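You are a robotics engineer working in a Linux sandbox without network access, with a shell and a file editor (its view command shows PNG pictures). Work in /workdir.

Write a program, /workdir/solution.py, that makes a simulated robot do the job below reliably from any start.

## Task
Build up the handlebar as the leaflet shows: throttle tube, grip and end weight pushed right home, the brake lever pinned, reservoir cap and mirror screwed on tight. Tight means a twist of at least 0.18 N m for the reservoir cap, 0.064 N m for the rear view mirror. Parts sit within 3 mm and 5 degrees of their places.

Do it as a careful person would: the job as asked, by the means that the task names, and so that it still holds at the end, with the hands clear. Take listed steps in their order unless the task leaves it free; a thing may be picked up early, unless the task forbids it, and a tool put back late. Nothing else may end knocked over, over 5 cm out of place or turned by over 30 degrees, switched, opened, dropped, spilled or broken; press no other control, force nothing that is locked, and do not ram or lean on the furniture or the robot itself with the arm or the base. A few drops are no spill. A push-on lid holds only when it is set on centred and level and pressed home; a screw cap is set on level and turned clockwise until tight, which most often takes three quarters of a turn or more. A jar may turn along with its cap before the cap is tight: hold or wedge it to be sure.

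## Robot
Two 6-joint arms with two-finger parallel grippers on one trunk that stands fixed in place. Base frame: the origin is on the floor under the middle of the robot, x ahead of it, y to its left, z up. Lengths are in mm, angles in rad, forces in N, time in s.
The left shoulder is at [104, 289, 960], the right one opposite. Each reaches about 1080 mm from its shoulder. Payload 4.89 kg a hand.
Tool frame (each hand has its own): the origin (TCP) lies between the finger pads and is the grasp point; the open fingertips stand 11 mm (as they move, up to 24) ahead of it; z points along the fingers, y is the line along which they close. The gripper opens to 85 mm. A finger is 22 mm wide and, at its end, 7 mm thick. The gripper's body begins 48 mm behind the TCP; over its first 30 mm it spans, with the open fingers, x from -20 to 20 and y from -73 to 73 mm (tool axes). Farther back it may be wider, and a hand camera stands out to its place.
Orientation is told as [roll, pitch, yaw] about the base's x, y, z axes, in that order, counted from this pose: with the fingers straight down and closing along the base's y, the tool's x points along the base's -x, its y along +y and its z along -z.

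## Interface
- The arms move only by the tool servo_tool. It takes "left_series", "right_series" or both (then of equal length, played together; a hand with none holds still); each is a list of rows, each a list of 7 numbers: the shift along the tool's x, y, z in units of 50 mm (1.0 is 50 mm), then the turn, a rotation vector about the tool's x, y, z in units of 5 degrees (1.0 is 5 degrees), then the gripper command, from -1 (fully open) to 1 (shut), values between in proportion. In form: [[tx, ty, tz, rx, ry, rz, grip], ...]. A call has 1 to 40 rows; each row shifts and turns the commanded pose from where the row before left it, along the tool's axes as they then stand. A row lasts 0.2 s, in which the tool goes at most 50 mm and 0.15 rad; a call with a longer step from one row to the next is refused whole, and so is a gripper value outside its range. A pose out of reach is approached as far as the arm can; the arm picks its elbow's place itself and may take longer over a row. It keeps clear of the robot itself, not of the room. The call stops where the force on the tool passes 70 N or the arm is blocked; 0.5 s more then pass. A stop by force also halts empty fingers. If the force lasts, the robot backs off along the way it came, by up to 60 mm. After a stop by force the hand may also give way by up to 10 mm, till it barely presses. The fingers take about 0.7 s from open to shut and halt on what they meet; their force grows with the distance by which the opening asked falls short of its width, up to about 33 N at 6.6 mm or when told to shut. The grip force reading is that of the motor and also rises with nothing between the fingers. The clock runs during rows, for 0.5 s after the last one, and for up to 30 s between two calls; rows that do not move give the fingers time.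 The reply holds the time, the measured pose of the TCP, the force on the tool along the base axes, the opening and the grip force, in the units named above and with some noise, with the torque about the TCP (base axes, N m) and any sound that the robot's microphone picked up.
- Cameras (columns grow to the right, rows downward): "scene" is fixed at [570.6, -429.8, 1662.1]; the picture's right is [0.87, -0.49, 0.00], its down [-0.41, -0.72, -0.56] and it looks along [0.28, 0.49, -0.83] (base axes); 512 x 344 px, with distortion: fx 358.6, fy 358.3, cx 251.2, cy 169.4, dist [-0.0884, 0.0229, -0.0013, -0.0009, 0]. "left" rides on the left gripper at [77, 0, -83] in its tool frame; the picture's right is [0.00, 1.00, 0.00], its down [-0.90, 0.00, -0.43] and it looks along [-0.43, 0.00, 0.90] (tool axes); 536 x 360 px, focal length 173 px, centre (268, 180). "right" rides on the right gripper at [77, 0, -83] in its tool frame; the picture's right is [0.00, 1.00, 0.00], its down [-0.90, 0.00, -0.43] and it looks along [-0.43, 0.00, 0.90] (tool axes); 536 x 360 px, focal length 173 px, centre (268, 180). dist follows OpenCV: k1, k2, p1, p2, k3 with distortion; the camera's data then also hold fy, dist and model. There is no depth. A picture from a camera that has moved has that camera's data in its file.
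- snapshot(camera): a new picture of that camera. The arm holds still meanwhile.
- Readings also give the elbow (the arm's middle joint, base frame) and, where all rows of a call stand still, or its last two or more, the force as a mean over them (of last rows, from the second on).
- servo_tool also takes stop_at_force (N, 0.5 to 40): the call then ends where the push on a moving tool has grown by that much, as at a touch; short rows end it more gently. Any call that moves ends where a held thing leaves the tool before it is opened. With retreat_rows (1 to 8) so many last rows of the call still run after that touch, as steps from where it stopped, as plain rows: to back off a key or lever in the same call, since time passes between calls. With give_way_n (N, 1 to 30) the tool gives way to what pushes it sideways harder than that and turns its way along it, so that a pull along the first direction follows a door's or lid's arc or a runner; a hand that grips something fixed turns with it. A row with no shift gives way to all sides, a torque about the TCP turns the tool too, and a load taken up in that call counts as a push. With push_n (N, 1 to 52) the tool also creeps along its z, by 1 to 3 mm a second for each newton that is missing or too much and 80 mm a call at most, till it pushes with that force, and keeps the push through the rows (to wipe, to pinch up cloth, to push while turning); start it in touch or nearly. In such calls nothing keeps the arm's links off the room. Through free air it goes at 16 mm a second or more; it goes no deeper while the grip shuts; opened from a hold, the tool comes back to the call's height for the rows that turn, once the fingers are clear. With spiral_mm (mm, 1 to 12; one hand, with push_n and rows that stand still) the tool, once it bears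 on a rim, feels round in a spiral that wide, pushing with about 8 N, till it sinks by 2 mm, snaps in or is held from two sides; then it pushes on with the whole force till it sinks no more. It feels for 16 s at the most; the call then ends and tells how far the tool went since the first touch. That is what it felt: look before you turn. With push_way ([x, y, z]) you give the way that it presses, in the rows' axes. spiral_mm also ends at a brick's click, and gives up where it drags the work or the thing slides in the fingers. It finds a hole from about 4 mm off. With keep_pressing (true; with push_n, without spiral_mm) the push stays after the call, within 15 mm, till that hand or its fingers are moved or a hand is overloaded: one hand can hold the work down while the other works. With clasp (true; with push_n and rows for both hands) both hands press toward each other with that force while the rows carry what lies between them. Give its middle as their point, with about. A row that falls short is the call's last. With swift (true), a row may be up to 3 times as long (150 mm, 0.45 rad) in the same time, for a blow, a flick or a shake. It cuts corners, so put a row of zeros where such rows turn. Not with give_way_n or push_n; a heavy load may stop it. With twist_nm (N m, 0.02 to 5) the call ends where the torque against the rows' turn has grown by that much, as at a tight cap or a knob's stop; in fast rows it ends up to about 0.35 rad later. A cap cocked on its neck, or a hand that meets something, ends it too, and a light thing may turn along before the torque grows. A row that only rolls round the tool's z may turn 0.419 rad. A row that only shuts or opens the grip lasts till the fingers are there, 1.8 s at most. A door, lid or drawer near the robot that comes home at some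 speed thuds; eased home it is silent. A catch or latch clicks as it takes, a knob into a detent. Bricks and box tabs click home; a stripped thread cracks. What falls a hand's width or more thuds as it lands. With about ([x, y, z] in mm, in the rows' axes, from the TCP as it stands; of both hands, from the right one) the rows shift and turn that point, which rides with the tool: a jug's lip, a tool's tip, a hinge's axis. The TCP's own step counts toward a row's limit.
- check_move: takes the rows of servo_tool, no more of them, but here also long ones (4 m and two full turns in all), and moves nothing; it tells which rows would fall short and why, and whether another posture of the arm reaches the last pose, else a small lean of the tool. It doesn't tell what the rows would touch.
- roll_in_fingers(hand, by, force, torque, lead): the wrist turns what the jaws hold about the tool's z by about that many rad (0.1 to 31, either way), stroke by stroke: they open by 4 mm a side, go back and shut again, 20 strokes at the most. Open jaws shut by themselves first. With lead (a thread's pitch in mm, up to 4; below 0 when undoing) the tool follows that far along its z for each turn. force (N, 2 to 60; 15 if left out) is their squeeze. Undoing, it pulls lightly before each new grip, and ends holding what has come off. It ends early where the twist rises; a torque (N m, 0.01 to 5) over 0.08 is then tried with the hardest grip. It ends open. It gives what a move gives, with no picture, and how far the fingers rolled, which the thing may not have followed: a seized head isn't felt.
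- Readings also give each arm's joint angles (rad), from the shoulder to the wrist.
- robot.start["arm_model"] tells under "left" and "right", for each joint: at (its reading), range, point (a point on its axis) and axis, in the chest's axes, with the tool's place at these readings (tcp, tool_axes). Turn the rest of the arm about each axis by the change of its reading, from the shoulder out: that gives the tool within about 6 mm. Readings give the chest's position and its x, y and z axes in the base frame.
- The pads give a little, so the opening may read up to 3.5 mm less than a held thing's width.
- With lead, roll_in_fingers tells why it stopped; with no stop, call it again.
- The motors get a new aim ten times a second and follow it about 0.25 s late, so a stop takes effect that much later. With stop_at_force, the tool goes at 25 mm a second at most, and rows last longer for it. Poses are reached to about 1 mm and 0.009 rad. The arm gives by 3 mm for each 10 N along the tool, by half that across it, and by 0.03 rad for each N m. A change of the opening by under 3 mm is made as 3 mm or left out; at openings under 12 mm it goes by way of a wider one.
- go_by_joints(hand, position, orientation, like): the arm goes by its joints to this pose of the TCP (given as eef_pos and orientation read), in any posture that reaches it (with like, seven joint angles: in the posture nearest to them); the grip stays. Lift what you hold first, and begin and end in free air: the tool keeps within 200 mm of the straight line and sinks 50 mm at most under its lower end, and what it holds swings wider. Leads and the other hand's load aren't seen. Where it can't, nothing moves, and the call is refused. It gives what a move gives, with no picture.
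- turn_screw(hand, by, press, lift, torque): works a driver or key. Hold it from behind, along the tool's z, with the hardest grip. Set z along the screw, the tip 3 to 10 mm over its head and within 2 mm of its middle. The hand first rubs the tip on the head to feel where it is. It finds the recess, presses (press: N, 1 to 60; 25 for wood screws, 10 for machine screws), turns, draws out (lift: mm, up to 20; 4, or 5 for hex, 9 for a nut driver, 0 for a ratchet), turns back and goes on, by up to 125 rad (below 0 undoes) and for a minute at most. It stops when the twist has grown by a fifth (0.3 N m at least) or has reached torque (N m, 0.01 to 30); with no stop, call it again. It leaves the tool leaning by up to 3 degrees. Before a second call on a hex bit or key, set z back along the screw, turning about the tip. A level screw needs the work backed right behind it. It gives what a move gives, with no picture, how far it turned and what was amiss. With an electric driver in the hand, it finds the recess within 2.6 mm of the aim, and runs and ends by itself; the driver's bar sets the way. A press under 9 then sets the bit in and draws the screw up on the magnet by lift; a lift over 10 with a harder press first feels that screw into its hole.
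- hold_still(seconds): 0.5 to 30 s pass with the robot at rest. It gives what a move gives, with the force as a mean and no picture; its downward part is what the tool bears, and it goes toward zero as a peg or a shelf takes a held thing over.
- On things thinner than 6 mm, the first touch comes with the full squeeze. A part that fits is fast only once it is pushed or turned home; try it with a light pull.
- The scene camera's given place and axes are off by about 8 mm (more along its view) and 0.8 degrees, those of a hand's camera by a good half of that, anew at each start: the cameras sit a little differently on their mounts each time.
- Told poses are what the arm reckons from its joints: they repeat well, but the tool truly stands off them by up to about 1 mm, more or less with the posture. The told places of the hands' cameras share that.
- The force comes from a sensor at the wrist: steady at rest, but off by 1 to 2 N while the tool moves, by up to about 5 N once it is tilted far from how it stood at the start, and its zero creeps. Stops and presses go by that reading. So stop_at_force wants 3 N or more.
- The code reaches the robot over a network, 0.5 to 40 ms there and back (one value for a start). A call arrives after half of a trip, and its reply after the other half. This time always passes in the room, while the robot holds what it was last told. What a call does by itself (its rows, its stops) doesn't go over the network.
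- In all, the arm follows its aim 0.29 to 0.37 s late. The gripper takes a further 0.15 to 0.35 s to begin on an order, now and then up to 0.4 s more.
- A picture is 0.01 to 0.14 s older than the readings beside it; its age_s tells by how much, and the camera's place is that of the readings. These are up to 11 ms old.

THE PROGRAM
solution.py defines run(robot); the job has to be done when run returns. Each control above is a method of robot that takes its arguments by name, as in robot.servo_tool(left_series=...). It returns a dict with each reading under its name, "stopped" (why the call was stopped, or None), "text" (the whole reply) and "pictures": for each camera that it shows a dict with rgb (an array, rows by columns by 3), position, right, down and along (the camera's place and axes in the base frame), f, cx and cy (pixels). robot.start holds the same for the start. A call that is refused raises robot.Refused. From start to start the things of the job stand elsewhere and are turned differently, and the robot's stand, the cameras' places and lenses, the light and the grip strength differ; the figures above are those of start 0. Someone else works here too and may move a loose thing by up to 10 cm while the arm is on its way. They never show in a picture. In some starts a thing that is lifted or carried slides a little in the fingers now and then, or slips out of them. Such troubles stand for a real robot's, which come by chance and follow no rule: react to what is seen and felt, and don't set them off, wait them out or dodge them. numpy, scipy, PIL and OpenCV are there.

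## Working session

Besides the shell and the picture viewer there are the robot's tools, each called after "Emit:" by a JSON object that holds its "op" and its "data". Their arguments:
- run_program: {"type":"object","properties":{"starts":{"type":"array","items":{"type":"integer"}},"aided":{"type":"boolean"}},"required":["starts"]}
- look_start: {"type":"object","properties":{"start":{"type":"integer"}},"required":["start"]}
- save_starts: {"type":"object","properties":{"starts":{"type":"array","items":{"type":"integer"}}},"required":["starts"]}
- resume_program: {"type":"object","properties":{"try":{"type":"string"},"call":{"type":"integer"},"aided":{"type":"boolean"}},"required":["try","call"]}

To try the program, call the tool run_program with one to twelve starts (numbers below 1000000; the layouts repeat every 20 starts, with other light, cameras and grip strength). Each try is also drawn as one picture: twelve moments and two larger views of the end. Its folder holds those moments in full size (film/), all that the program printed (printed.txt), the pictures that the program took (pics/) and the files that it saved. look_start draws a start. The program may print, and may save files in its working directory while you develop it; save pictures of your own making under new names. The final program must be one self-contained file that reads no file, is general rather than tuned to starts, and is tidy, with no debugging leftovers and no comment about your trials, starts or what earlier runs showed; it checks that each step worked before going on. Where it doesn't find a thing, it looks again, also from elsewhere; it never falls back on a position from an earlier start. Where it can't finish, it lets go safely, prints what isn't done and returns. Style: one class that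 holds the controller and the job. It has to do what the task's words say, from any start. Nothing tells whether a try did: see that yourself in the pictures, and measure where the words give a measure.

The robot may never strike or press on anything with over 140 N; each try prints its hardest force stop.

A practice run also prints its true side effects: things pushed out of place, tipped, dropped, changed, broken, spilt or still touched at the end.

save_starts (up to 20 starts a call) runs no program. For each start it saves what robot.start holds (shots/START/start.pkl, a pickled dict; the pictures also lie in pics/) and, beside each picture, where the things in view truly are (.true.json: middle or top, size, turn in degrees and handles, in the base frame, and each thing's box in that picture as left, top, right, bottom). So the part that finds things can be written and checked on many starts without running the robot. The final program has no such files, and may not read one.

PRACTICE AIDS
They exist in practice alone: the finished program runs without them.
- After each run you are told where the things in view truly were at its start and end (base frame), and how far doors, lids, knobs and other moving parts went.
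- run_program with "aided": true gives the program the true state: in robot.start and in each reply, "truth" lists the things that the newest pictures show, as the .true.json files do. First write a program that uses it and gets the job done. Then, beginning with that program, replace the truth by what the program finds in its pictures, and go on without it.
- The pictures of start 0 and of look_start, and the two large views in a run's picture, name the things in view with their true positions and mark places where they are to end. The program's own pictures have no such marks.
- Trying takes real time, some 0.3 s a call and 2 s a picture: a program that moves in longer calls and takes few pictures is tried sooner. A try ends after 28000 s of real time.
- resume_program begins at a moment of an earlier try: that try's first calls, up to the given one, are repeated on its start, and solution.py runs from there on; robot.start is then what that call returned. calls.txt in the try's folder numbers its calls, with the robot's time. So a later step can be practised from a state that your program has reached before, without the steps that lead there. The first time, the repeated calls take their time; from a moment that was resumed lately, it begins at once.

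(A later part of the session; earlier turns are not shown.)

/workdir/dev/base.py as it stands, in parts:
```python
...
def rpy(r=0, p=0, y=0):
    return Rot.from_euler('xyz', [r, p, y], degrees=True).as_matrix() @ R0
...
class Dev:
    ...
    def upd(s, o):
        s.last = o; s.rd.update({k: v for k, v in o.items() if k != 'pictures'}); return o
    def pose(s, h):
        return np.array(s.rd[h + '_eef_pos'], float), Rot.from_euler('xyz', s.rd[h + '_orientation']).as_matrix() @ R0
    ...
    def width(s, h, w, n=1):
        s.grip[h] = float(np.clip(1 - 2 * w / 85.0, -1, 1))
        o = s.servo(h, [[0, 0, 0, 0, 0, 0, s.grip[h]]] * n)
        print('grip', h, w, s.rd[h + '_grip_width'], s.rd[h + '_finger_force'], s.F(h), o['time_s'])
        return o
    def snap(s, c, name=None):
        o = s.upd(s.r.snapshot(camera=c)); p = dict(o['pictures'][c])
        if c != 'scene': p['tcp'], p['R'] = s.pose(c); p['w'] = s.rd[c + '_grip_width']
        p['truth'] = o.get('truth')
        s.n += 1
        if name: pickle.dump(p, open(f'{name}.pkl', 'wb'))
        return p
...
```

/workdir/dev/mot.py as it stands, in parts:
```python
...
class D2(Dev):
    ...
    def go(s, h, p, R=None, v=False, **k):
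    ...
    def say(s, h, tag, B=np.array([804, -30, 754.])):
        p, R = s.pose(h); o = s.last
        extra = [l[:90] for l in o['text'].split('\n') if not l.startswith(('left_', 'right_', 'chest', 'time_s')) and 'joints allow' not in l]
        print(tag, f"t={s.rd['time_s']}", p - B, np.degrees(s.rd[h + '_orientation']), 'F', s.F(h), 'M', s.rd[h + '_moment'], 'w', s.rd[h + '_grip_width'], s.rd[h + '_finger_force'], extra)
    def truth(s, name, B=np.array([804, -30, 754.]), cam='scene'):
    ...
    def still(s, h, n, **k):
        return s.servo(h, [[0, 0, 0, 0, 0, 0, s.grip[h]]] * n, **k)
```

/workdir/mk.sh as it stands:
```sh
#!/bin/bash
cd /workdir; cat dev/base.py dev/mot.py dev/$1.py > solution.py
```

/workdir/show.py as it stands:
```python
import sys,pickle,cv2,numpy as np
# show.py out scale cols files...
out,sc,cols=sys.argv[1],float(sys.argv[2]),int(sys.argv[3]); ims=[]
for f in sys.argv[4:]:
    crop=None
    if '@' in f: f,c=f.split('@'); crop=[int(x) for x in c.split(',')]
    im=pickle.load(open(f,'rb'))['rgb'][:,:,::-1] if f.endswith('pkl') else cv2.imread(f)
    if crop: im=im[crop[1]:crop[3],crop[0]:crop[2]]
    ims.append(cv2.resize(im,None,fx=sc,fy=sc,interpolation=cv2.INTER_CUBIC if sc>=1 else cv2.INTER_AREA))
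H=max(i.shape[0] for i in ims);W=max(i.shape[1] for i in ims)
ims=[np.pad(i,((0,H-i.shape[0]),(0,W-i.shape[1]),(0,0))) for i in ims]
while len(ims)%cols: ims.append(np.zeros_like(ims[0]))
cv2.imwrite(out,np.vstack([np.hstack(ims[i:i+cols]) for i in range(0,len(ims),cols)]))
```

Emit:
{"op": "resume_program", "data": {"try": "017_start9", "call": 216, "aided": true}}

```text
start 9: the program ran to its end; ended at 264 s after 62 calls; force stops 0; side effects: none; picture: runs/018_start9/film.png
truly, at the start (base frame, mm): throttle tube middle [709.0, -288.0, 782.0], turned -39.0 degrees; rubber grip middle [709.0, 200.0, 786.0], turned -119.0 degrees; bar end weight middle [689.0, -126.0, 776.0], turned -93.0 degrees; brake lever middle [911.0, -265.0, 770.0], turned -90.0 degrees; pivot pin middle [974.0, -115.0, 756.0], turned -118.0 degrees; rubber diaphragm middle [777.0, 249.0, 760.0], turned -164.0 degrees; diaphragm plate middle [813.0, 320.0, 759.0], turned 178.0 degrees; reservoir cap middle [869.0, 195.0, 763.0], turned -90.0 degrees; rear view mirror middle [929.0, 265.0, 835.0], turned -90.0 degrees
truly, at the end (base frame, mm): throttle tube middle [805.0, -82.0, 833.0], turned 178.0 degrees; rubber grip middle [805.0, -85.0, 833.0], turned 32.0 degrees; bar end weight middle [805.0, -144.0, 833.0], turned 90.0 degrees; brake lever middle [857.0, -49.0, 832.0], turned -90.0 degrees; pivot pin middle [845.0, 21.0, 839.0], turned -122.0 degrees; rubber diaphragm middle [734.0, 284.0, 760.0], turned -165.0 degrees; diaphragm plate middle [849.0, 81.0, 868.0], turned 178.0 degrees; reservoir cap middle [869.0, 195.0, 763.0], turned -90.0 degrees; rear view mirror middle [929.0, 265.0, 835.0], turned -90.0 degrees; handlebar middle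 [820.0, -4.0, 812.0], turned -90.0 degrees; handlebar board middle [804.0, -30.0, 761.0], turned -90.0 degrees; handlebar leaflet middle [1142.0, 18.0, 873.0], turned -79.0 degrees
grip left 43 43.7 0.1 [0.2 0.1 0.5] 215.2
grip left 39 39.6 0.0 [ 0.  -0.2  0.3] 216.6
grip left 36 34.5 1.3 [0.2 0.  0.4] 218.4
grip left 33 32.9 1.4 [ 0.  -0.2  0.9] 219.8
grip left 30 29.9 3.7 [ 0.  -0.7  1.2] 221.3
grip left 27 27.1 5.4 [-0.2  0.5  2.9] 222.7
grip left 24 23.7 0.1 [0.3 0.1 0.5] 224.9
grip left 20 22.3 13.0 [ 0.1 -0.1  2.6] 227.2
grip left 50 49.9 0.0 [ 0.2 -0.1  0. ] 228.7
grip left 36 36.3 0.6 [0.1 0.  0.2] 230.3
   TRUE rubber diaphragm [-69. 314.   6.] -165.0 0 [ 0. 12.]
   TRUE diaphragm plate [  9. 350.   5.] 178.0 0 [ 0. 11.]
   TRUE rubber diaphragm [-70. 314.   6.] -165.0 0 [ 0. 12.]
   TRUE diaphragm plate [  9. 350.   5.] 178.0 0 [ 0. 11.]
   TRUE rubber diaphragm [-70. 314.   6.] -165.0 0 [ 0. 12.]
   TRUE diaphragm plate [  9. 350.   5.] 178.0 0 [ 0. 11.]
down t=242.6 [ 44.8 109.5 138.7] [-0.29  0.   -0.17] F [0.1 0.1 1.1] M [0.01, 0.0, 0.02] w 36.1 0.0 ['stopped in row 18 (left hand): the force on the tool changed by as much as was asked; the ']
   TRUE rubber diaphragm [-70. 314.   6.] -165.0 0 [ 0. 12.]
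   TRUE diaphragm plate [  9. 350.   5.] 178.0 0 [ 0. 11.]
grip left 55 55.2 0.1 [-0.2  0.   0.5] 244.2
   TRUE rubber diaphragm [-70. 314.   6.] -165.0 0 [ 0. 12.]
   TRUE diaphragm plate [  9. 350.   5.] 178.0 0 [ 0. 11.]
grip left 55 55.2 0.1 [ 0.2 -0.3  0. ] 248.0
   TRUE diaphragm plate [  9. 350.   5.] 178.0 0 [ 0. 11.]
grip left 0 38.0 38.5 [0.3 0.2 0.5] 251.8
plate t=251.8 [  9.6 350.3  26.5] [-0.11  0.11 -0.17] F [0.3 0.2 0.5] M [-0.01, 0.04, 0.02] w 38.0 38.5 []
   TRUE diaphragm plate [  9. 350.  59.] 178.0 5 [52. 67.]
down t=261.5 [ 45.1 110.4 138.4] [0.   0.17 0.11] F [0.  0.1 0.8] M [0.0, -0.02, 0.01] w 38.0 38.9 ['stopped in row 19 (left hand): the force on the tool changed by as much as was asked; the ']
   TRUE rubber diaphragm [-70. 314.   6.] -165.0 0 [ 0. 12.]
   TRUE diaphragm plate [ 45. 111. 118.] 178.0 4 [111. 125.]
grip left 55 55.2 0.1 [0.2 0.  0.5] 262.9
   TRUE rubber diaphragm [-70. 314.   6.] -165.0 0 [ 0. 12.]
   TRUE diaphragm plate [ 45. 111. 114.] 178.0 0 [109. 120.]
```

```bash
cd /workdir; cut -c1-200 runs/018_start9/printed.txt | head -24; python3 show.py v/a.png 3.4 4 $(for n in d0 dw39 dw33 dw24 d1 d3 d4 d5 y0 y2 y3 y4; do echo runs/018_start9/$n.pkl@190,135,330,275; done)
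```

```text
grip left 43 43.7 0.1 [0.2 0.1 0.5] 215.2
grip left 39 39.6 0.0 [ 0.  -0.2  0.3] 216.6
grip left 36 34.5 1.3 [0.2 0.  0.4] 218.4
grip left 33 32.9 1.4 [ 0.  -0.2  0.9] 219.8
grip left 30 29.9 3.7 [ 0.  -0.7  1.2] 221.3
grip left 27 27.1 5.4 [-0.2  0.5  2.9] 222.7
grip left 24 23.7 0.1 [0.3 0.1 0.5] 224.9
grip left 20 22.3 13.0 [ 0.1 -0.1  2.6] 227.2
grip left 50 49.9 0.0 [ 0.2 -0.1  0. ] 228.7
grip left 36 36.3 0.6 [0.1 0.  0.2] 230.3
   TRUE rubber diaphragm [-69. 314.   6.] -165.0 0 [ 0. 12.]
   TRUE diaphragm plate [  9. 350.   5.] 178.0 0 [ 0. 11.]
   TRUE rubber diaphragm [-70. 314.   6.] -165.0 0 [ 0. 12.]
   TRUE diaphragm plate [  9. 350.   5.] 178.0 0 [ 0. 11.]
   TRUE rubber diaphragm [-70. 314.   6.] -165.0 0 [ 0. 12.]
   TRUE diaphragm plate [  9. 350.   5.] 178.0 0 [ 0. 11.]
down t=242.6 [ 44.8 109.5 138.7] [-0.29  0.   -0.17] F [0.1 0.1 1.1] M [0.01, 0.0, 0.02] w 36.1 0.0 ['stopped in row 18 (left hand): the force on the tool changed by as much as was asked; the ']
   TRUE rubber diaphragm [-70. 314.   6.] -165.0 0 [ 0. 12.]
   TRUE diaphragm plate [  9. 350.   5.] 178.0 0 [ 0. 11.]
grip left 55 55.2 0.1 [-0.2  0.   0.5] 244.2
   TRUE rubber diaphragm [-70. 314.   6.] -165.0 0 [ 0. 12.]
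   TRUE diaphragm plate [  9. 350.   5.] 178.0 0 [ 0. 11.]
grip left 55 55.2 0.1 [ 0.2 -0.3  0. ] 248.0
   TRUE diaphragm plate [  9. 350.   5.] 178.0 0 [ 0. 11.]
```

View /workdir/v/a.png

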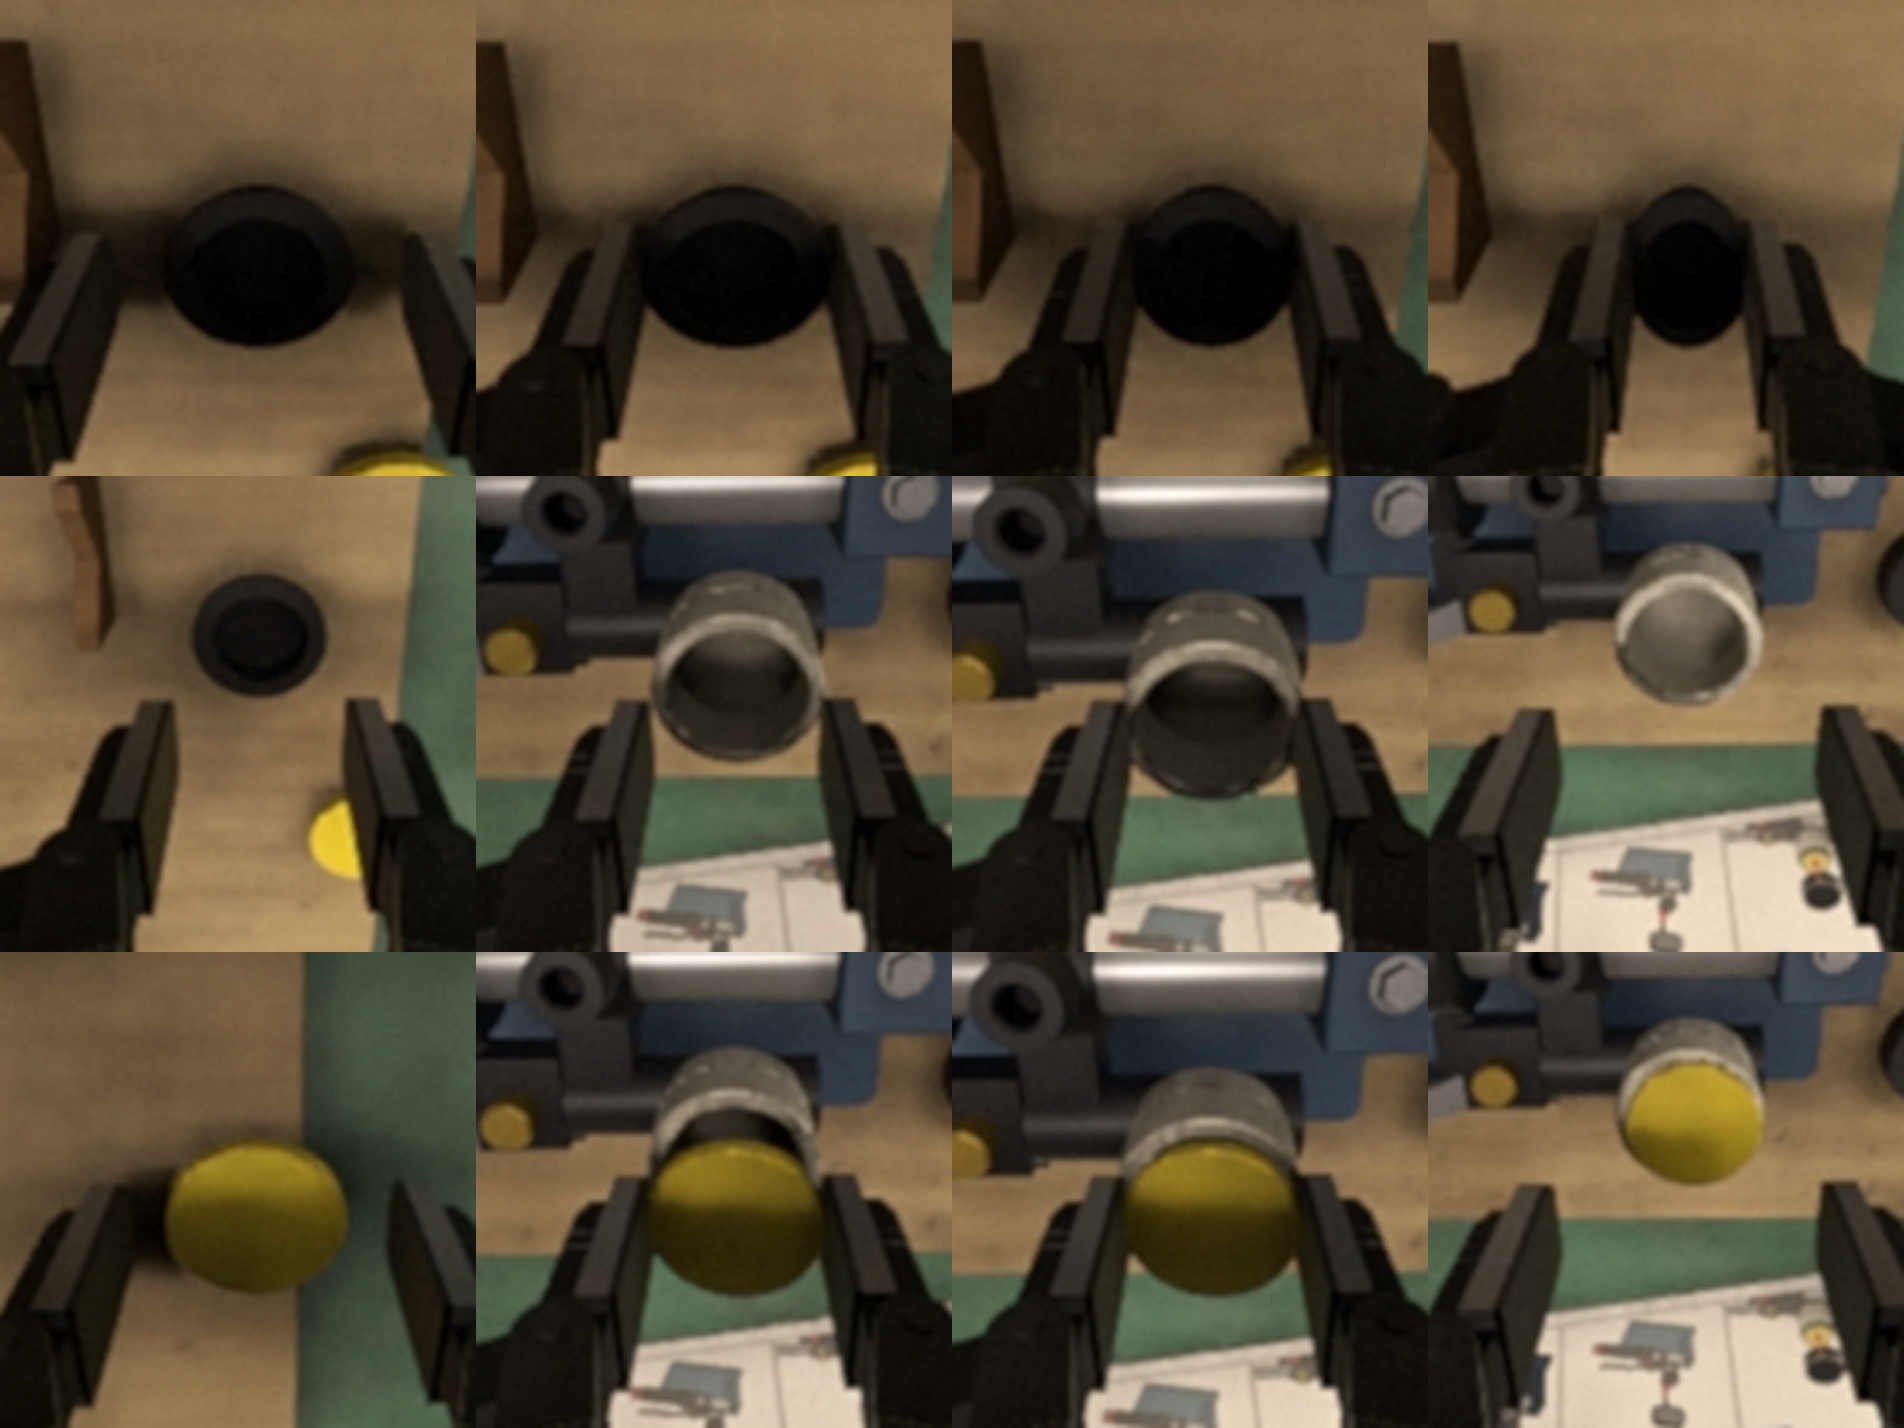

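```bash
cd /workdir; cat > dev/e16.py <<'EOF'
def run(robot):
    d = D2(robot); B = np.array([804, -30, 754.]); h = 'left'; R = rpy(); o = np.array([0, 14.5, 0])
    d.go(h, B + [-27, 279, 60], R); d.width(h, 22); d.go(h, B + o + [-70, 314, 60], R); d.go(h, B + o + [-70, 314, 20], R, step=2, stop_at_force=3); d.say(h, 'floor'); d.go(h, d.pose(h)[0] + [0, 0, 2]); d.snap(h, 'd0')
    d.width(h, 0); d.say(h, 'wall'); d.snap(h, 'd1')
    d.go(h, B + o + [-70, 314, 80], R, step=10); d.truth('diaph', cam='left'); d.snap(h, 'd2')
    d.go(h, B + [-70, 314, 180], R, step=20); d.go(h, B + o + [44.7, 110.5, 180], R); c = d.truth('diaph', cam='left')
    d.go(h, B + o + [44.7, 110.5, 153], R, step=10); d.snap(h, 'd3')
    d.go(h, B + o + [44.7, 110.5, 125], R, step=1, stop_at_force=3); d.say(h, 'down'); d.truth('diaph', cam='left'); d.snap(h, 'd4')
    d.width(h, 20); d.truth('diaph', cam='left'); d.go(h, B + o + [44.5, 110, 180], R); d.truth('diaph', cam='left'); d.snap(h, 'd5')
    d.go(h, B + [9, 350, 180], R); d.width(h, 55); d.go(h, B + [9, 350, 60], R); d.go(h, B + [9, 350, 27], R); c = d.truth('plate', cam='left')
    d.width(h, 0); d.say(h, 'plate'); d.go(h, B + [9, 350, 80], R); d.truth('plate', cam='left'); d.snap(h, 'y1')
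    d.go(h, B + [9, 350, 180], R);  d.go(h, B + [44.5, 110, 180], R);  d.go(h, B + [44.5, 110, 153], R); d.snap(h, 'y2')
    d.go(h, B + [44.5, 110, 125], R, step=1, stop_at_force=3); d.say(h, 'down'); d.truth('diaph', cam='left'); d.snap(h, 'y3')
    d.width(h, 55); d.truth('diaph', cam='left'); d.go(h, B + [44.5, 110, 180], R); d.snap(h, 'y4')
    R = rpy(0, 0, 90 - 180)
    d.go(h, B + [65, 225, 200], R); d.width(h, 66); d.go(h, B + [65, 225, 100], R); d.snap(h, 'c0')
EOF
./mk.sh e16
```

```text
(no output)
```

Emit:
{"op": "resume_program", "data": {"try": "017_start9", "call": 216, "aided": true}}

```text
start 9: the program ran to its end; ended at 267 s after 48 calls; force stops 0; side effects: none; picture: runs/019_start9/film.png
truly, at the start (base frame, mm): throttle tube middle [709.0, -288.0, 782.0], turned -39.0 degrees; rubber grip middle [709.0, 200.0, 786.0], turned -119.0 degrees; bar end weight middle [689.0, -126.0, 776.0], turned -93.0 degrees; brake lever middle [911.0, -265.0, 770.0], turned -90.0 degrees; pivot pin middle [974.0, -115.0, 756.0], turned -118.0 degrees; rubber diaphragm middle [777.0, 249.0, 760.0], turned -164.0 degrees; diaphragm plate middle [813.0, 320.0, 759.0], turned 178.0 degrees; reservoir cap middle [869.0, 195.0, 763.0], turned -90.0 degrees; rear view mirror middle [929.0, 265.0, 835.0], turned -90.0 degrees
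truly, at the end (base frame, mm): rubber grip middle [805.0, -85.0, 833.0], turned 28.0 degrees; bar end weight middle [805.0, -144.0, 833.0], turned 90.0 degrees; brake lever middle [857.0, -49.0, 832.0], turned -90.0 degrees; pivot pin middle [845.0, 21.0, 839.0], turned -122.0 degrees; rubber diaphragm middle [815.0, 298.0, 760.0], turned -152.0 degrees; diaphragm plate middle [852.0, 425.0, 745.0], turned 154.0 degrees; reservoir cap middle [869.0, 195.0, 763.0], turned -90.0 degrees; rear view mirror middle [929.0, 265.0, 835.0], turned -90.0 degrees; handlebar middle [820.0, -4.0, 812.0], turned -90.0 degrees; handlebar board middle [804.0, -30.0, 761.0], turned -90.0 degrees; handlebar leaflet middle [1142.0, 18.0, 873.0], turned -79.0 degrees
grip left 22 21.6 0.1 [-0.1  0.1 -0.3] 213.2
floor t=218.8 [-69.6 328.2  26.8] [0.11 0.11 0.06] F [ 0.3 -0.3  1.2] M [0.09, 0.02, 0.0] w 21.6 0.1 ['stopped in row 20 (left hand): the force on the tool changed by as much as was asked; the ']
grip left 0 10.8 38.3 [0.1 0.2 0.6] 221.1
wall t=221.1 [-69.6 328.2  28.7] [0.11 0.11 0.06] F [0.1 0.2 0.6] M [0.05, 0.01, 0.01] w 10.8 38.3 []
   TRUE rubber diaphragm [-71. 315.  57.] -161.0 3 [50. 65.]
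   TRUE diaphragm plate [  9. 350.   5.] 178.0 0 [ 0. 11.]
   TRUE rubber diaphragm [ 45. 111. 159.] -161.0 3 [152. 167.]
   TRUE diaphragm plate [  9. 350.   5.] 178.0 0 [ 0. 11.]
down t=231.2 [ 44.6 124.9 142.9] [ 0.17 -0.17  0.11] F [ 0.3 -0.2  0.7] M [0.03, 0.05, 0.01] w 10.8 38.4 ['stopped in row 13 (left hand): the force on the tool changed by as much as was asked; the ']
   TRUE rubber diaphragm [ 45. 111. 121.] -161.0 3 [113. 128.]
   TRUE diaphragm plate [  9. 350.   5.] 178.0 0 [ 0. 11.]
grip left 20 19.6 0.1 [-0.4  1.9  1.4] 232.6
   TRUE rubber diaphragm [ 45. 108. 121.] -160.0 2 [114. 128.]
   TRUE diaphragm plate [  9. 350.   5.] 178.0 0 [ 0. 11.]
   TRUE rubber diaphragm [ 44. 106. 158.] -161.0 3 [151. 166.]
   TRUE diaphragm plate [  9. 350.   5.] 178.0 0 [ 0. 11.]
grip left 55 54.7 0.0 [ 0.3 -0.3 -0.2] 236.9
   TRUE diaphragm plate [  9. 350.   5.] 178.0 0 [ 0. 11.]
grip left 0 26.5 39.3 [ 0.4 -3.3 25. ] 244.9
plate t=244.9 [ 11.3 347.9  40.4] [-0.92 -0.52 -0.11] F [ 0.4 -3.3 25. ] M [-0.47, 0.02, 0.0] w 26.5 39.3 []
   TRUE diaphragm plate [  5. 377.  45.] 176.0 49 [23. 67.]
down t=256.5 [ 45.3 109.8 124.6] [ 0.    0.   -0.11] F [0.2 0.  0.4] M [0.03, 0.03, 0.03] w 0.0 30.3 []
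   TRUE rubber diaphragm [ 11. 328.   6.] -152.0 0 [ 0. 12.]
   TRUE diaphragm plate [ 48. 455.  -9.] 154.0 180 [-14.  -3.]
grip left 55 57.5 1.2 [-1.5  1.1  6.2] 258.9
   TRUE rubber diaphragm [ 11. 328.   6.] -152.0 0 [ 0. 12.]
   TRUE diaphragm plate [ 48. 455.  -9.] 154.0 180 [-14.  -3.]
grip left 66 66.0 0.0 [ 0.  -0.4  0. ] 265.2
```

```bash
cd /workdir; cut -c1-200 runs/019_start9/printed.txt | head -8; python3 show.py v/a.png 3.4 4 $(for n in d0 d1 d2 d3 d4 d5 y1 y2 y3 y4; do echo runs/019_start9/$n.pkl@180,135,320,275; done)
```

```text
grip left 22 21.6 0.1 [-0.1  0.1 -0.3] 213.2
floor t=218.8 [-69.6 328.2  26.8] [0.11 0.11 0.06] F [ 0.3 -0.3  1.2] M [0.09, 0.02, 0.0] w 21.6 0.1 ['stopped in row 20 (left hand): the force on the tool changed by as much as was asked; the ']
grip left 0 10.8 38.3 [0.1 0.2 0.6] 221.1
wall t=221.1 [-69.6 328.2  28.7] [0.11 0.11 0.06] F [0.1 0.2 0.6] M [0.05, 0.01, 0.01] w 10.8 38.3 []
   TRUE rubber diaphragm [-71. 315.  57.] -161.0 3 [50. 65.]
   TRUE diaphragm plate [  9. 350.   5.] 178.0 0 [ 0. 11.]
   TRUE rubber diaphragm [ 45. 111. 159.] -161.0 3 [152. 167.]
   TRUE diaphragm plate [  9. 350.   5.] 178.0 0 [ 0. 11.]
```

View /workdir/v/a.png

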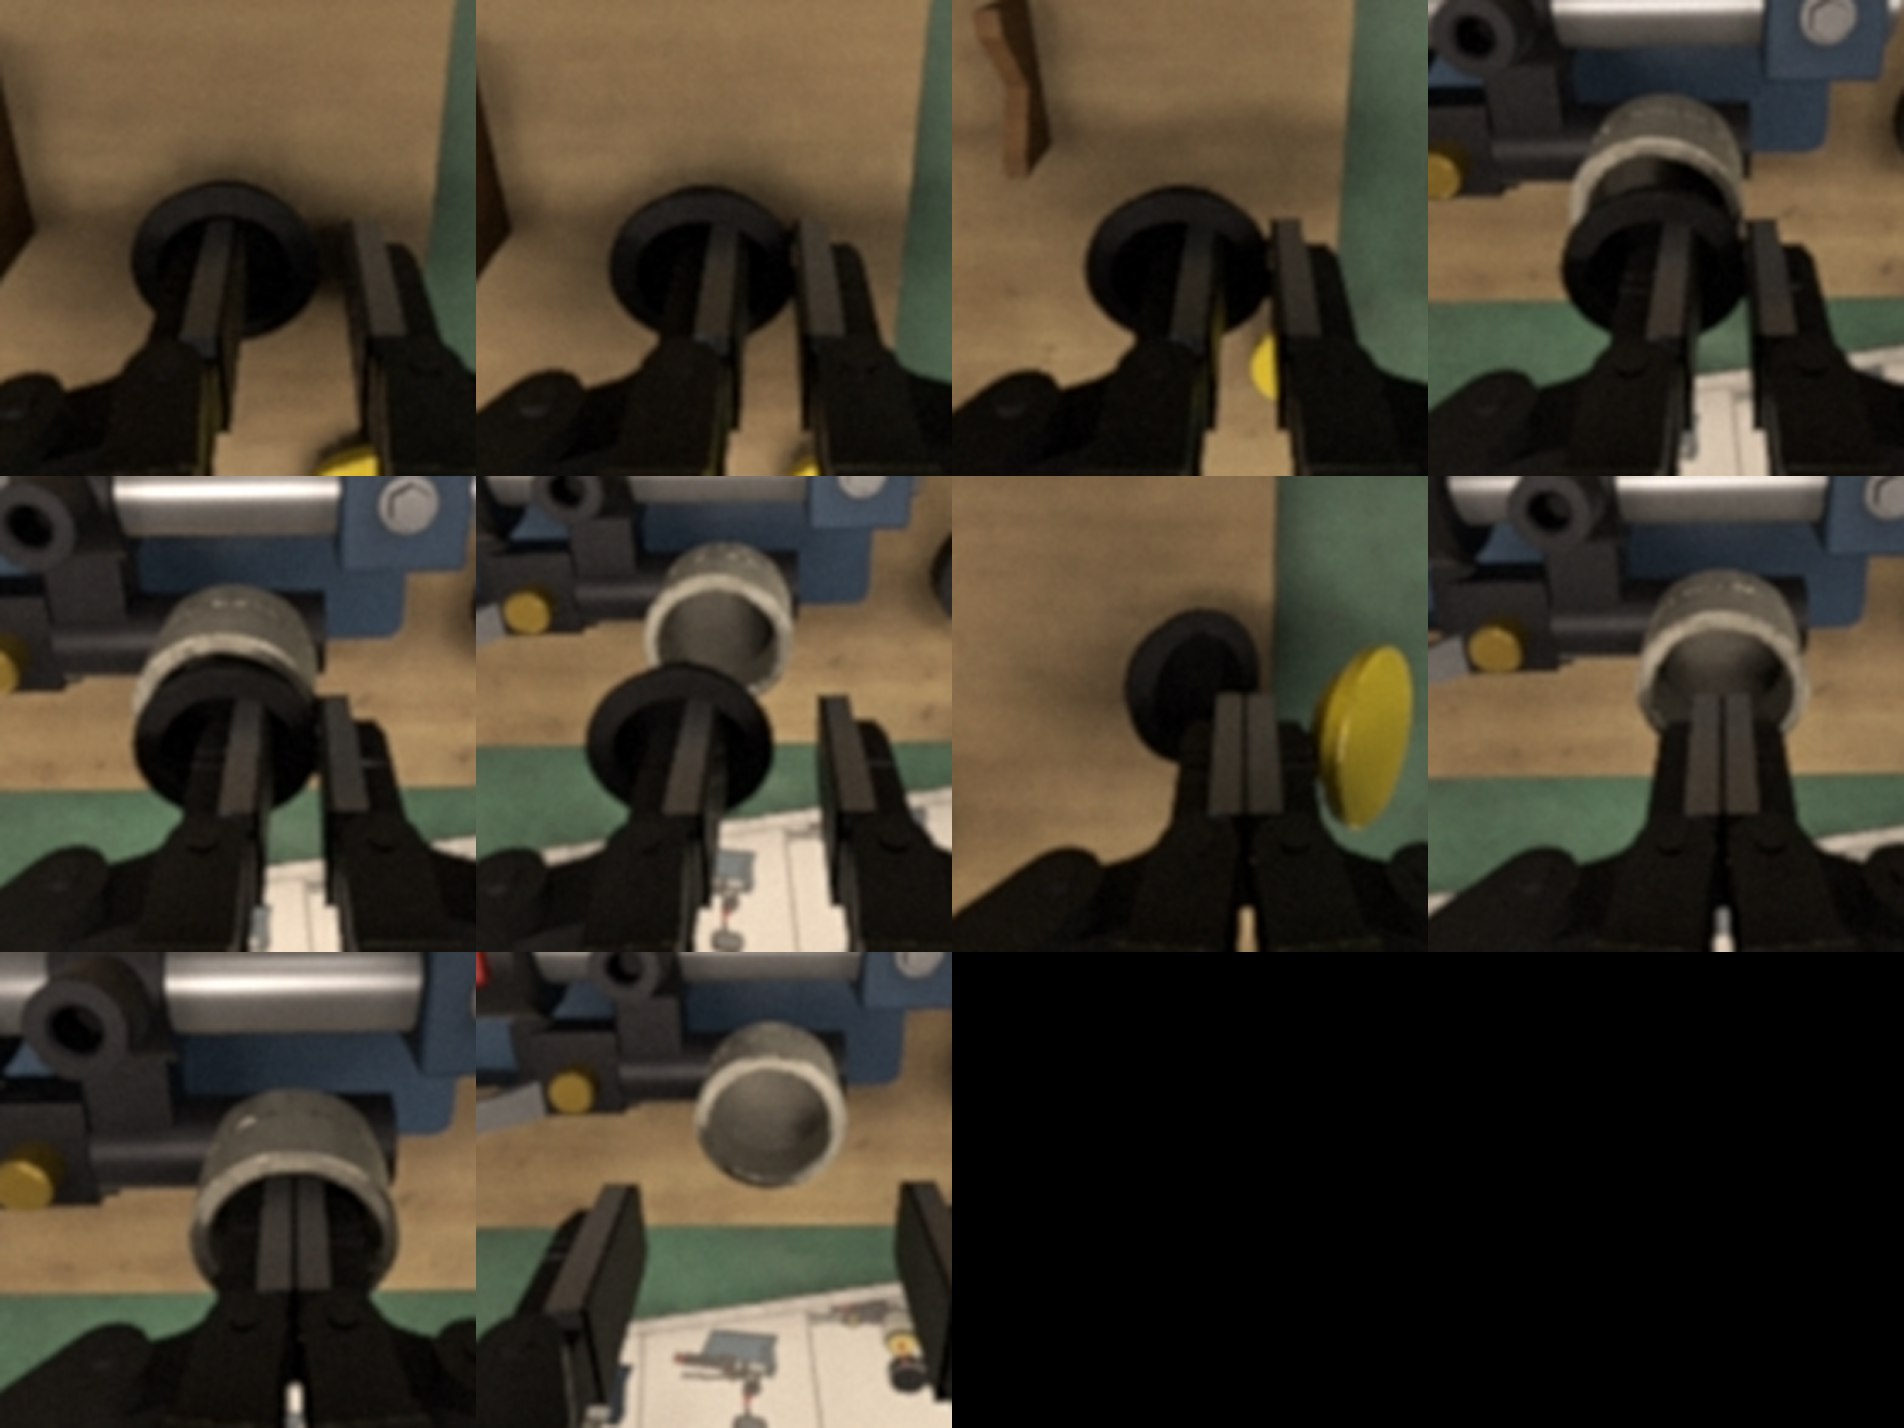

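```bash
cd /workdir; cat > dev/e17.py <<'EOF'
def run(robot):
    d = D2(robot); B = np.array([804, -30, 754.]); h = 'left'; R = rpy()
    def log(n): print([ (o[h + '_grip_width'], o[h + '_finger_force']) for o in (d.upd(robot.hold_still(seconds=.5)) for i in range(n))])
    d.go(h, B + [-27, 279, 60], R); d.width(h, 55); d.go(h, B + [-70, 314, 60], R); d.go(h, B + [-70, 314, 29], R)
    for w in (37, 34, 31, 27, 22, 0):
        d.width(h, w); log(6); d.go(h, B + [-70, 314, 45], R, step=10); log(4); d.truth('rubber_diaph rubber', cam='left'); d.go(h, B + [-70, 314, 29], R, step=10)
        d.width(h, 55); d.snap(h, f'open{w}'); d.still(h, 20)
    d.width(h, 31)
    d.go(h, B + [-70, 314, 180], R, step=20); d.go(h, B + [44.7, 110.5, 180], R); c = d.truth('diaph', cam='left')
    d.go(h, B + [44.7, 110.5, 153], R, step=10); d.snap(h, 'd3')
    d.go(h, B + [44.7, 110.5, 125], R, step=1, stop_at_force=3); d.say(h, 'down'); d.truth('diaph', cam='left'); d.snap(h, 'd4')
    d.width(h, 50); d.truth('diaph', cam='left'); d.go(h, B + [44.5, 110, 180], R); d.truth('diaph', cam='left'); d.snap(h, 'd5')
    d.go(h, B + [9, 350, 180], R); d.width(h, 55); d.go(h, B + [9, 350, 60], R); d.go(h, B + [9, 350, 27], R); c = d.truth('plate', cam='left')
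    d.width(h, 0); d.say(h, 'plate'); d.go(h, B + [9, 350, 80], R); d.truth('plate', cam='left'); d.snap(h, 'y1')
    d.go(h, B + [9, 350, 180], R);  d.go(h, B + [44.5, 110, 180], R);  d.go(h, B + [44.5, 110, 153], R); d.snap(h, 'y2')
    d.go(h, B + [44.5, 110, 125], R, step=1, stop_at_force=3); d.say(h, 'down'); d.truth('diaph', cam='left'); d.snap(h, 'y3')
    d.width(h, 55); d.truth('diaph', cam='left'); d.go(h, B + [44.5, 110, 180], R); d.snap(h, 'y4')
EOF
./mk.sh e17
```

```text
(no output)
```

Emit:
{"op": "resume_program", "data": {"try": "017_start9", "call": 216, "aided": true}}

```text
start 9: the program ran to its end; ended at 371 s after 140 calls; force stops 0; side effects: none; picture: runs/020_start9/film.png
truly, at the start (base frame, mm): throttle tube middle [709.0, -288.0, 782.0], turned -39.0 degrees; rubber grip middle [709.0, 200.0, 786.0], turned -119.0 degrees; bar end weight middle [689.0, -126.0, 776.0], turned -93.0 degrees; brake lever middle [911.0, -265.0, 770.0], turned -90.0 degrees; pivot pin middle [974.0, -115.0, 756.0], turned -118.0 degrees; rubber diaphragm middle [777.0, 249.0, 760.0], turned -164.0 degrees; diaphragm plate middle [813.0, 320.0, 759.0], turned 178.0 degrees; reservoir cap middle [869.0, 195.0, 763.0], turned -90.0 degrees; rear view mirror middle [929.0, 265.0, 835.0], turned -90.0 degrees
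truly, at the end (base frame, mm): throttle tube middle [805.0, -82.0, 833.0], turned 169.0 degrees; rubber grip middle [805.0, -85.0, 833.0], turned 25.0 degrees; bar end weight middle [805.0, -144.0, 833.0], turned 90.0 degrees; brake lever middle [857.0, -49.0, 832.0], turned -90.0 degrees; pivot pin middle [845.0, 21.0, 839.0], turned -122.0 degrees; rubber diaphragm middle [736.0, 294.0, 760.0], turned -171.0 degrees; diaphragm plate middle [850.0, 81.0, 868.0], turned 178.0 degrees; reservoir cap middle [869.0, 195.0, 763.0], turned -90.0 degrees; rear view mirror middle [929.0, 265.0, 835.0], turned -90.0 degrees; handlebar middle [820.0, -4.0, 812.0], turned -90.0 degrees; handlebar board middle [804.0, -30.0, 761.0], turned -90.0 degrees; handlebar leaflet middle [1142.0, 18.0, 873.0], turned -79.0 degrees
), (26.9, 0.1), (26.9, 0.1), (26.9, 0.1)]
[(26.9, 0.0), (26.9, 0.1), (26.9, 0.1), (26.9, 0.0)]
   TRUE rubber grip [  1. -55.  79.] 31.0 90 [ 56. 101.]
   TRUE rubber diaphragm [-69. 314.   6.] -165.0 0 [ 0. 12.]
grip left 55 54.7 0.0 [-0.1  0.   0.2] 291.7
grip left 22 22.1 0.4 [-0.4  1.   2.7] 298.2
[(22.1, 0.6), (22.1, 0.0), (22.1, 0.7), (22.1, 0.8), (22.1, 0.3), (22.1, 0.8)]
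[(22.1, 0.0), (22.1, 0.1), (22.1, 0.2), (22.1, 0.2)]
   TRUE rubber grip [  1. -55.  79.] 28.0 90 [ 56. 101.]
   TRUE rubber diaphragm [-69. 314.   6.] -165.0 0 [ 0. 12.]
grip left 55 54.7 0.1 [0.3 0.2 0. ] 312.2
grip left 0 0.0 31.1 [-0.1 -0.3 -0.2] 318.6
[(0.0, 31.0), (0.0, 31.3), (0.0, 31.3), (0.0, 31.0), (0.0, 31.3), (0.0, 31.4)]
[(0.0, 31.2), (0.0, 31.0), (0.0, 31.2), (0.0, 31.2)]
   TRUE rubber grip [  1. -55.  79.] 27.0 90 [ 56. 101.]
   TRUE rubber diaphragm [-69. 314.   6.] -164.0 0 [ 0. 12.]
grip left 55 55.9 0.8 [-0.9  0.3  3.4] 333.0
grip left 31 31.5 4.2 [-2.1  6.  11.6] 339.3
   TRUE rubber diaphragm [-68. 324.   6.] -171.0 0 [ 0. 12.]
   TRUE diaphragm plate [  9. 350.   5.] 178.0 0 [ 0. 11.]
down t=349.2 [ 45.4 110.5 139. ] [ 0.   -0.11  0.  ] F [0.1 0.1 0.9] M [0.01, -0.03, 0.02] w 30.8 0.1 ['stopped in row 18 (left hand): the force on the tool changed by as much as was asked; the ']
   TRUE rubber diaphragm [-68. 324.   6.] -171.0 0 [ 0. 12.]
   TRUE diaphragm plate [  9. 350.   5.] 178.0 0 [ 0. 11.]
grip left 50 49.7 0.2 [-0.4  0.1  0.2] 350.6
   TRUE rubber diaphragm [-68. 324.   6.] -171.0 0 [ 0. 12.]
   TRUE diaphragm plate [  9. 350.   5.] 178.0 0 [ 0. 11.]
   TRUE rubber diaphragm [-68. 324.   6.] -171.0 0 [ 0. 12.]
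   TRUE diaphragm plate [  9. 350.   5.] 178.0 0 [ 0. 11.]
grip left 55 54.7 0.1 [ 0.  -0.3  0.2] 354.8
   TRUE diaphragm plate [  9. 350.   5.] 178.0 0 [ 0. 11.]
grip left 0 38.0 39.0 [ 0.2 -0.1  0.1] 359.1
plate t=359.1 [  8.5 349.9  27. ] [-0.17 -0.11  0.  ] F [ 0.2 -0.1  0.1] M [0.04, 0.01, 0.0] w 38.0 39.0 []
   TRUE diaphragm plate [ 10. 351.  59.] 178.0 4 [52. 66.]
down t=368.7 [ 44.6 110.3 138.2] [0.   0.11 0.11] F [0.2 0.  0.5] M [0.0, -0.01, 0.01] w 38.0 39.2 ['stopped in row 18 (left hand): the force on the tool changed by as much as was asked; the ']
   TRUE rubber diaphragm [-68. 324.   6.] -171.0 0 [ 0. 12.]
   TRUE diaphragm plate [ 46. 111. 118.] 178.0 4 [111. 125.]
grip left 55 55.2 0.0 [-0.1 -0.1  0.4] 370.0
   TRUE rubber diaphragm [-68. 324.   6.] -171.0 0 [ 0. 12.]
   TRUE diaphragm plate [ 46. 111. 114.] 178.0 0 [109. 120.]
```

```bash
cd /workdir; cut -c1-200 runs/020_start9/printed.txt | grep -v 'rubber grip' | head -34; python3 show.py v/a.png 3.4 4 $(for n in open37 open27 open22 open0 d3 d4 d5 y1 y2 y3 y4; do echo runs/020_start9/$n.pkl@190,135,330,275; done)
```

```text
grip left 55 54.7 0.1 [-0.1 -0.4 -0.2] 213.0
grip left 37 37.3 0.8 [-0.2 -0.2  0.2] 216.3
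[(36.8, 0.7), (37.3, 1.1), (37.3, 2.0), (36.8, 0.6), (37.3, 0.4), (37.3, 1.2)]
[(36.8, 0.1), (36.8, 0.0), (36.8, 0.0), (36.8, 0.0)]
   TRUE rubber diaphragm [-70. 314.   6.] -165.0 0 [ 0. 12.]
grip left 55 54.7 0.1 [0.1 0.2 0.4] 230.7
grip left 34 33.6 0.0 [-0.5 -0.4  3.9] 236.7
[(34.0, 0.1), (34.0, 0.0), (34.0, 0.1), (34.0, 0.1), (34.0, 0.1), (34.0, 0.1)]
[(34.0, 0.0), (34.0, 0.0), (34.0, 0.1), (34.0, 0.1)]
   TRUE rubber diaphragm [-70. 315.   6.] -165.0 0 [ 0. 12.]
grip left 55 54.7 0.1 [0.2 0.2 0.3] 250.9
grip left 31 30.8 0.7 [-0.2  0.   3.1] 257.2
[(30.8, 0.1), (30.8, 0.3), (30.8, 0.7), (30.8, 0.2), (30.8, 0.4), (30.8, 0.1)]
[(30.8, 0.1), (30.8, 0.0), (30.8, 0.0), (30.8, 0.0)]
   TRUE rubber diaphragm [-69. 315.   6.] -165.0 0 [ 0. 12.]
grip left 55 54.7 0.1 [0.3 0.2 0.1] 271.4
grip left 27 26.9 0.1 [0.  0.2 2.6] 277.7
[(26.9, 0.0), (26.9, 0.0), (26.9, 0.1), (26.9, 0.1), (26.9, 0.1), (26.9, 0.1)]
[(26.9, 0.0), (26.9, 0.1), (26.9, 0.1), (26.9, 0.0)]
   TRUE rubber diaphragm [-69. 314.   6.] -165.0 0 [ 0. 12.]
grip left 55 54.7 0.0 [-0.1  0.   0.2] 291.7
grip left 22 22.1 0.4 [-0.4  1.   2.7] 298.2
[(22.1, 0.6), (22.1, 0.0), (22.1, 0.7), (22.1, 0.8), (22.1, 0.3), (22.1, 0.8)]
[(22.1, 0.0), (22.1, 0.1), (22.1, 0.2), (22.1, 0.2)]
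   TRUE rubber diaphragm [-69. 314.   6.] -165.0 0 [ 0. 12.]
grip left 55 54.7 0.1 [0.3 0.2 0. ] 312.2
grip left 0 0.0 31.1 [-0.1 -0.3 -0.2] 318.6
[(0.0, 31.0), (0.0, 31.3), (0.0, 31.3), (0.0, 31.0), (0.0, 31.3), (0.0, 31.4)]
[(0.0, 31.2), (0.0, 31.0), (0.0, 31.2), (0.0, 31.2)]
   TRUE rubber diaphragm [-69. 314.   6.] -164.0 0 [ 0. 12.]
grip left 55 55.9 0.8 [-0.9  0.3  3.4] 333.0
grip left 31 31.5 4.2 [-2.1  6.  11.6] 339.3
   TRUE rubber diaphragm [-68. 324.   6.] -171.0 0 [ 0. 12.]
   TRUE diaphragm plate [  9. 350.   5.] 178.0 0 [ 0. 11.]
```

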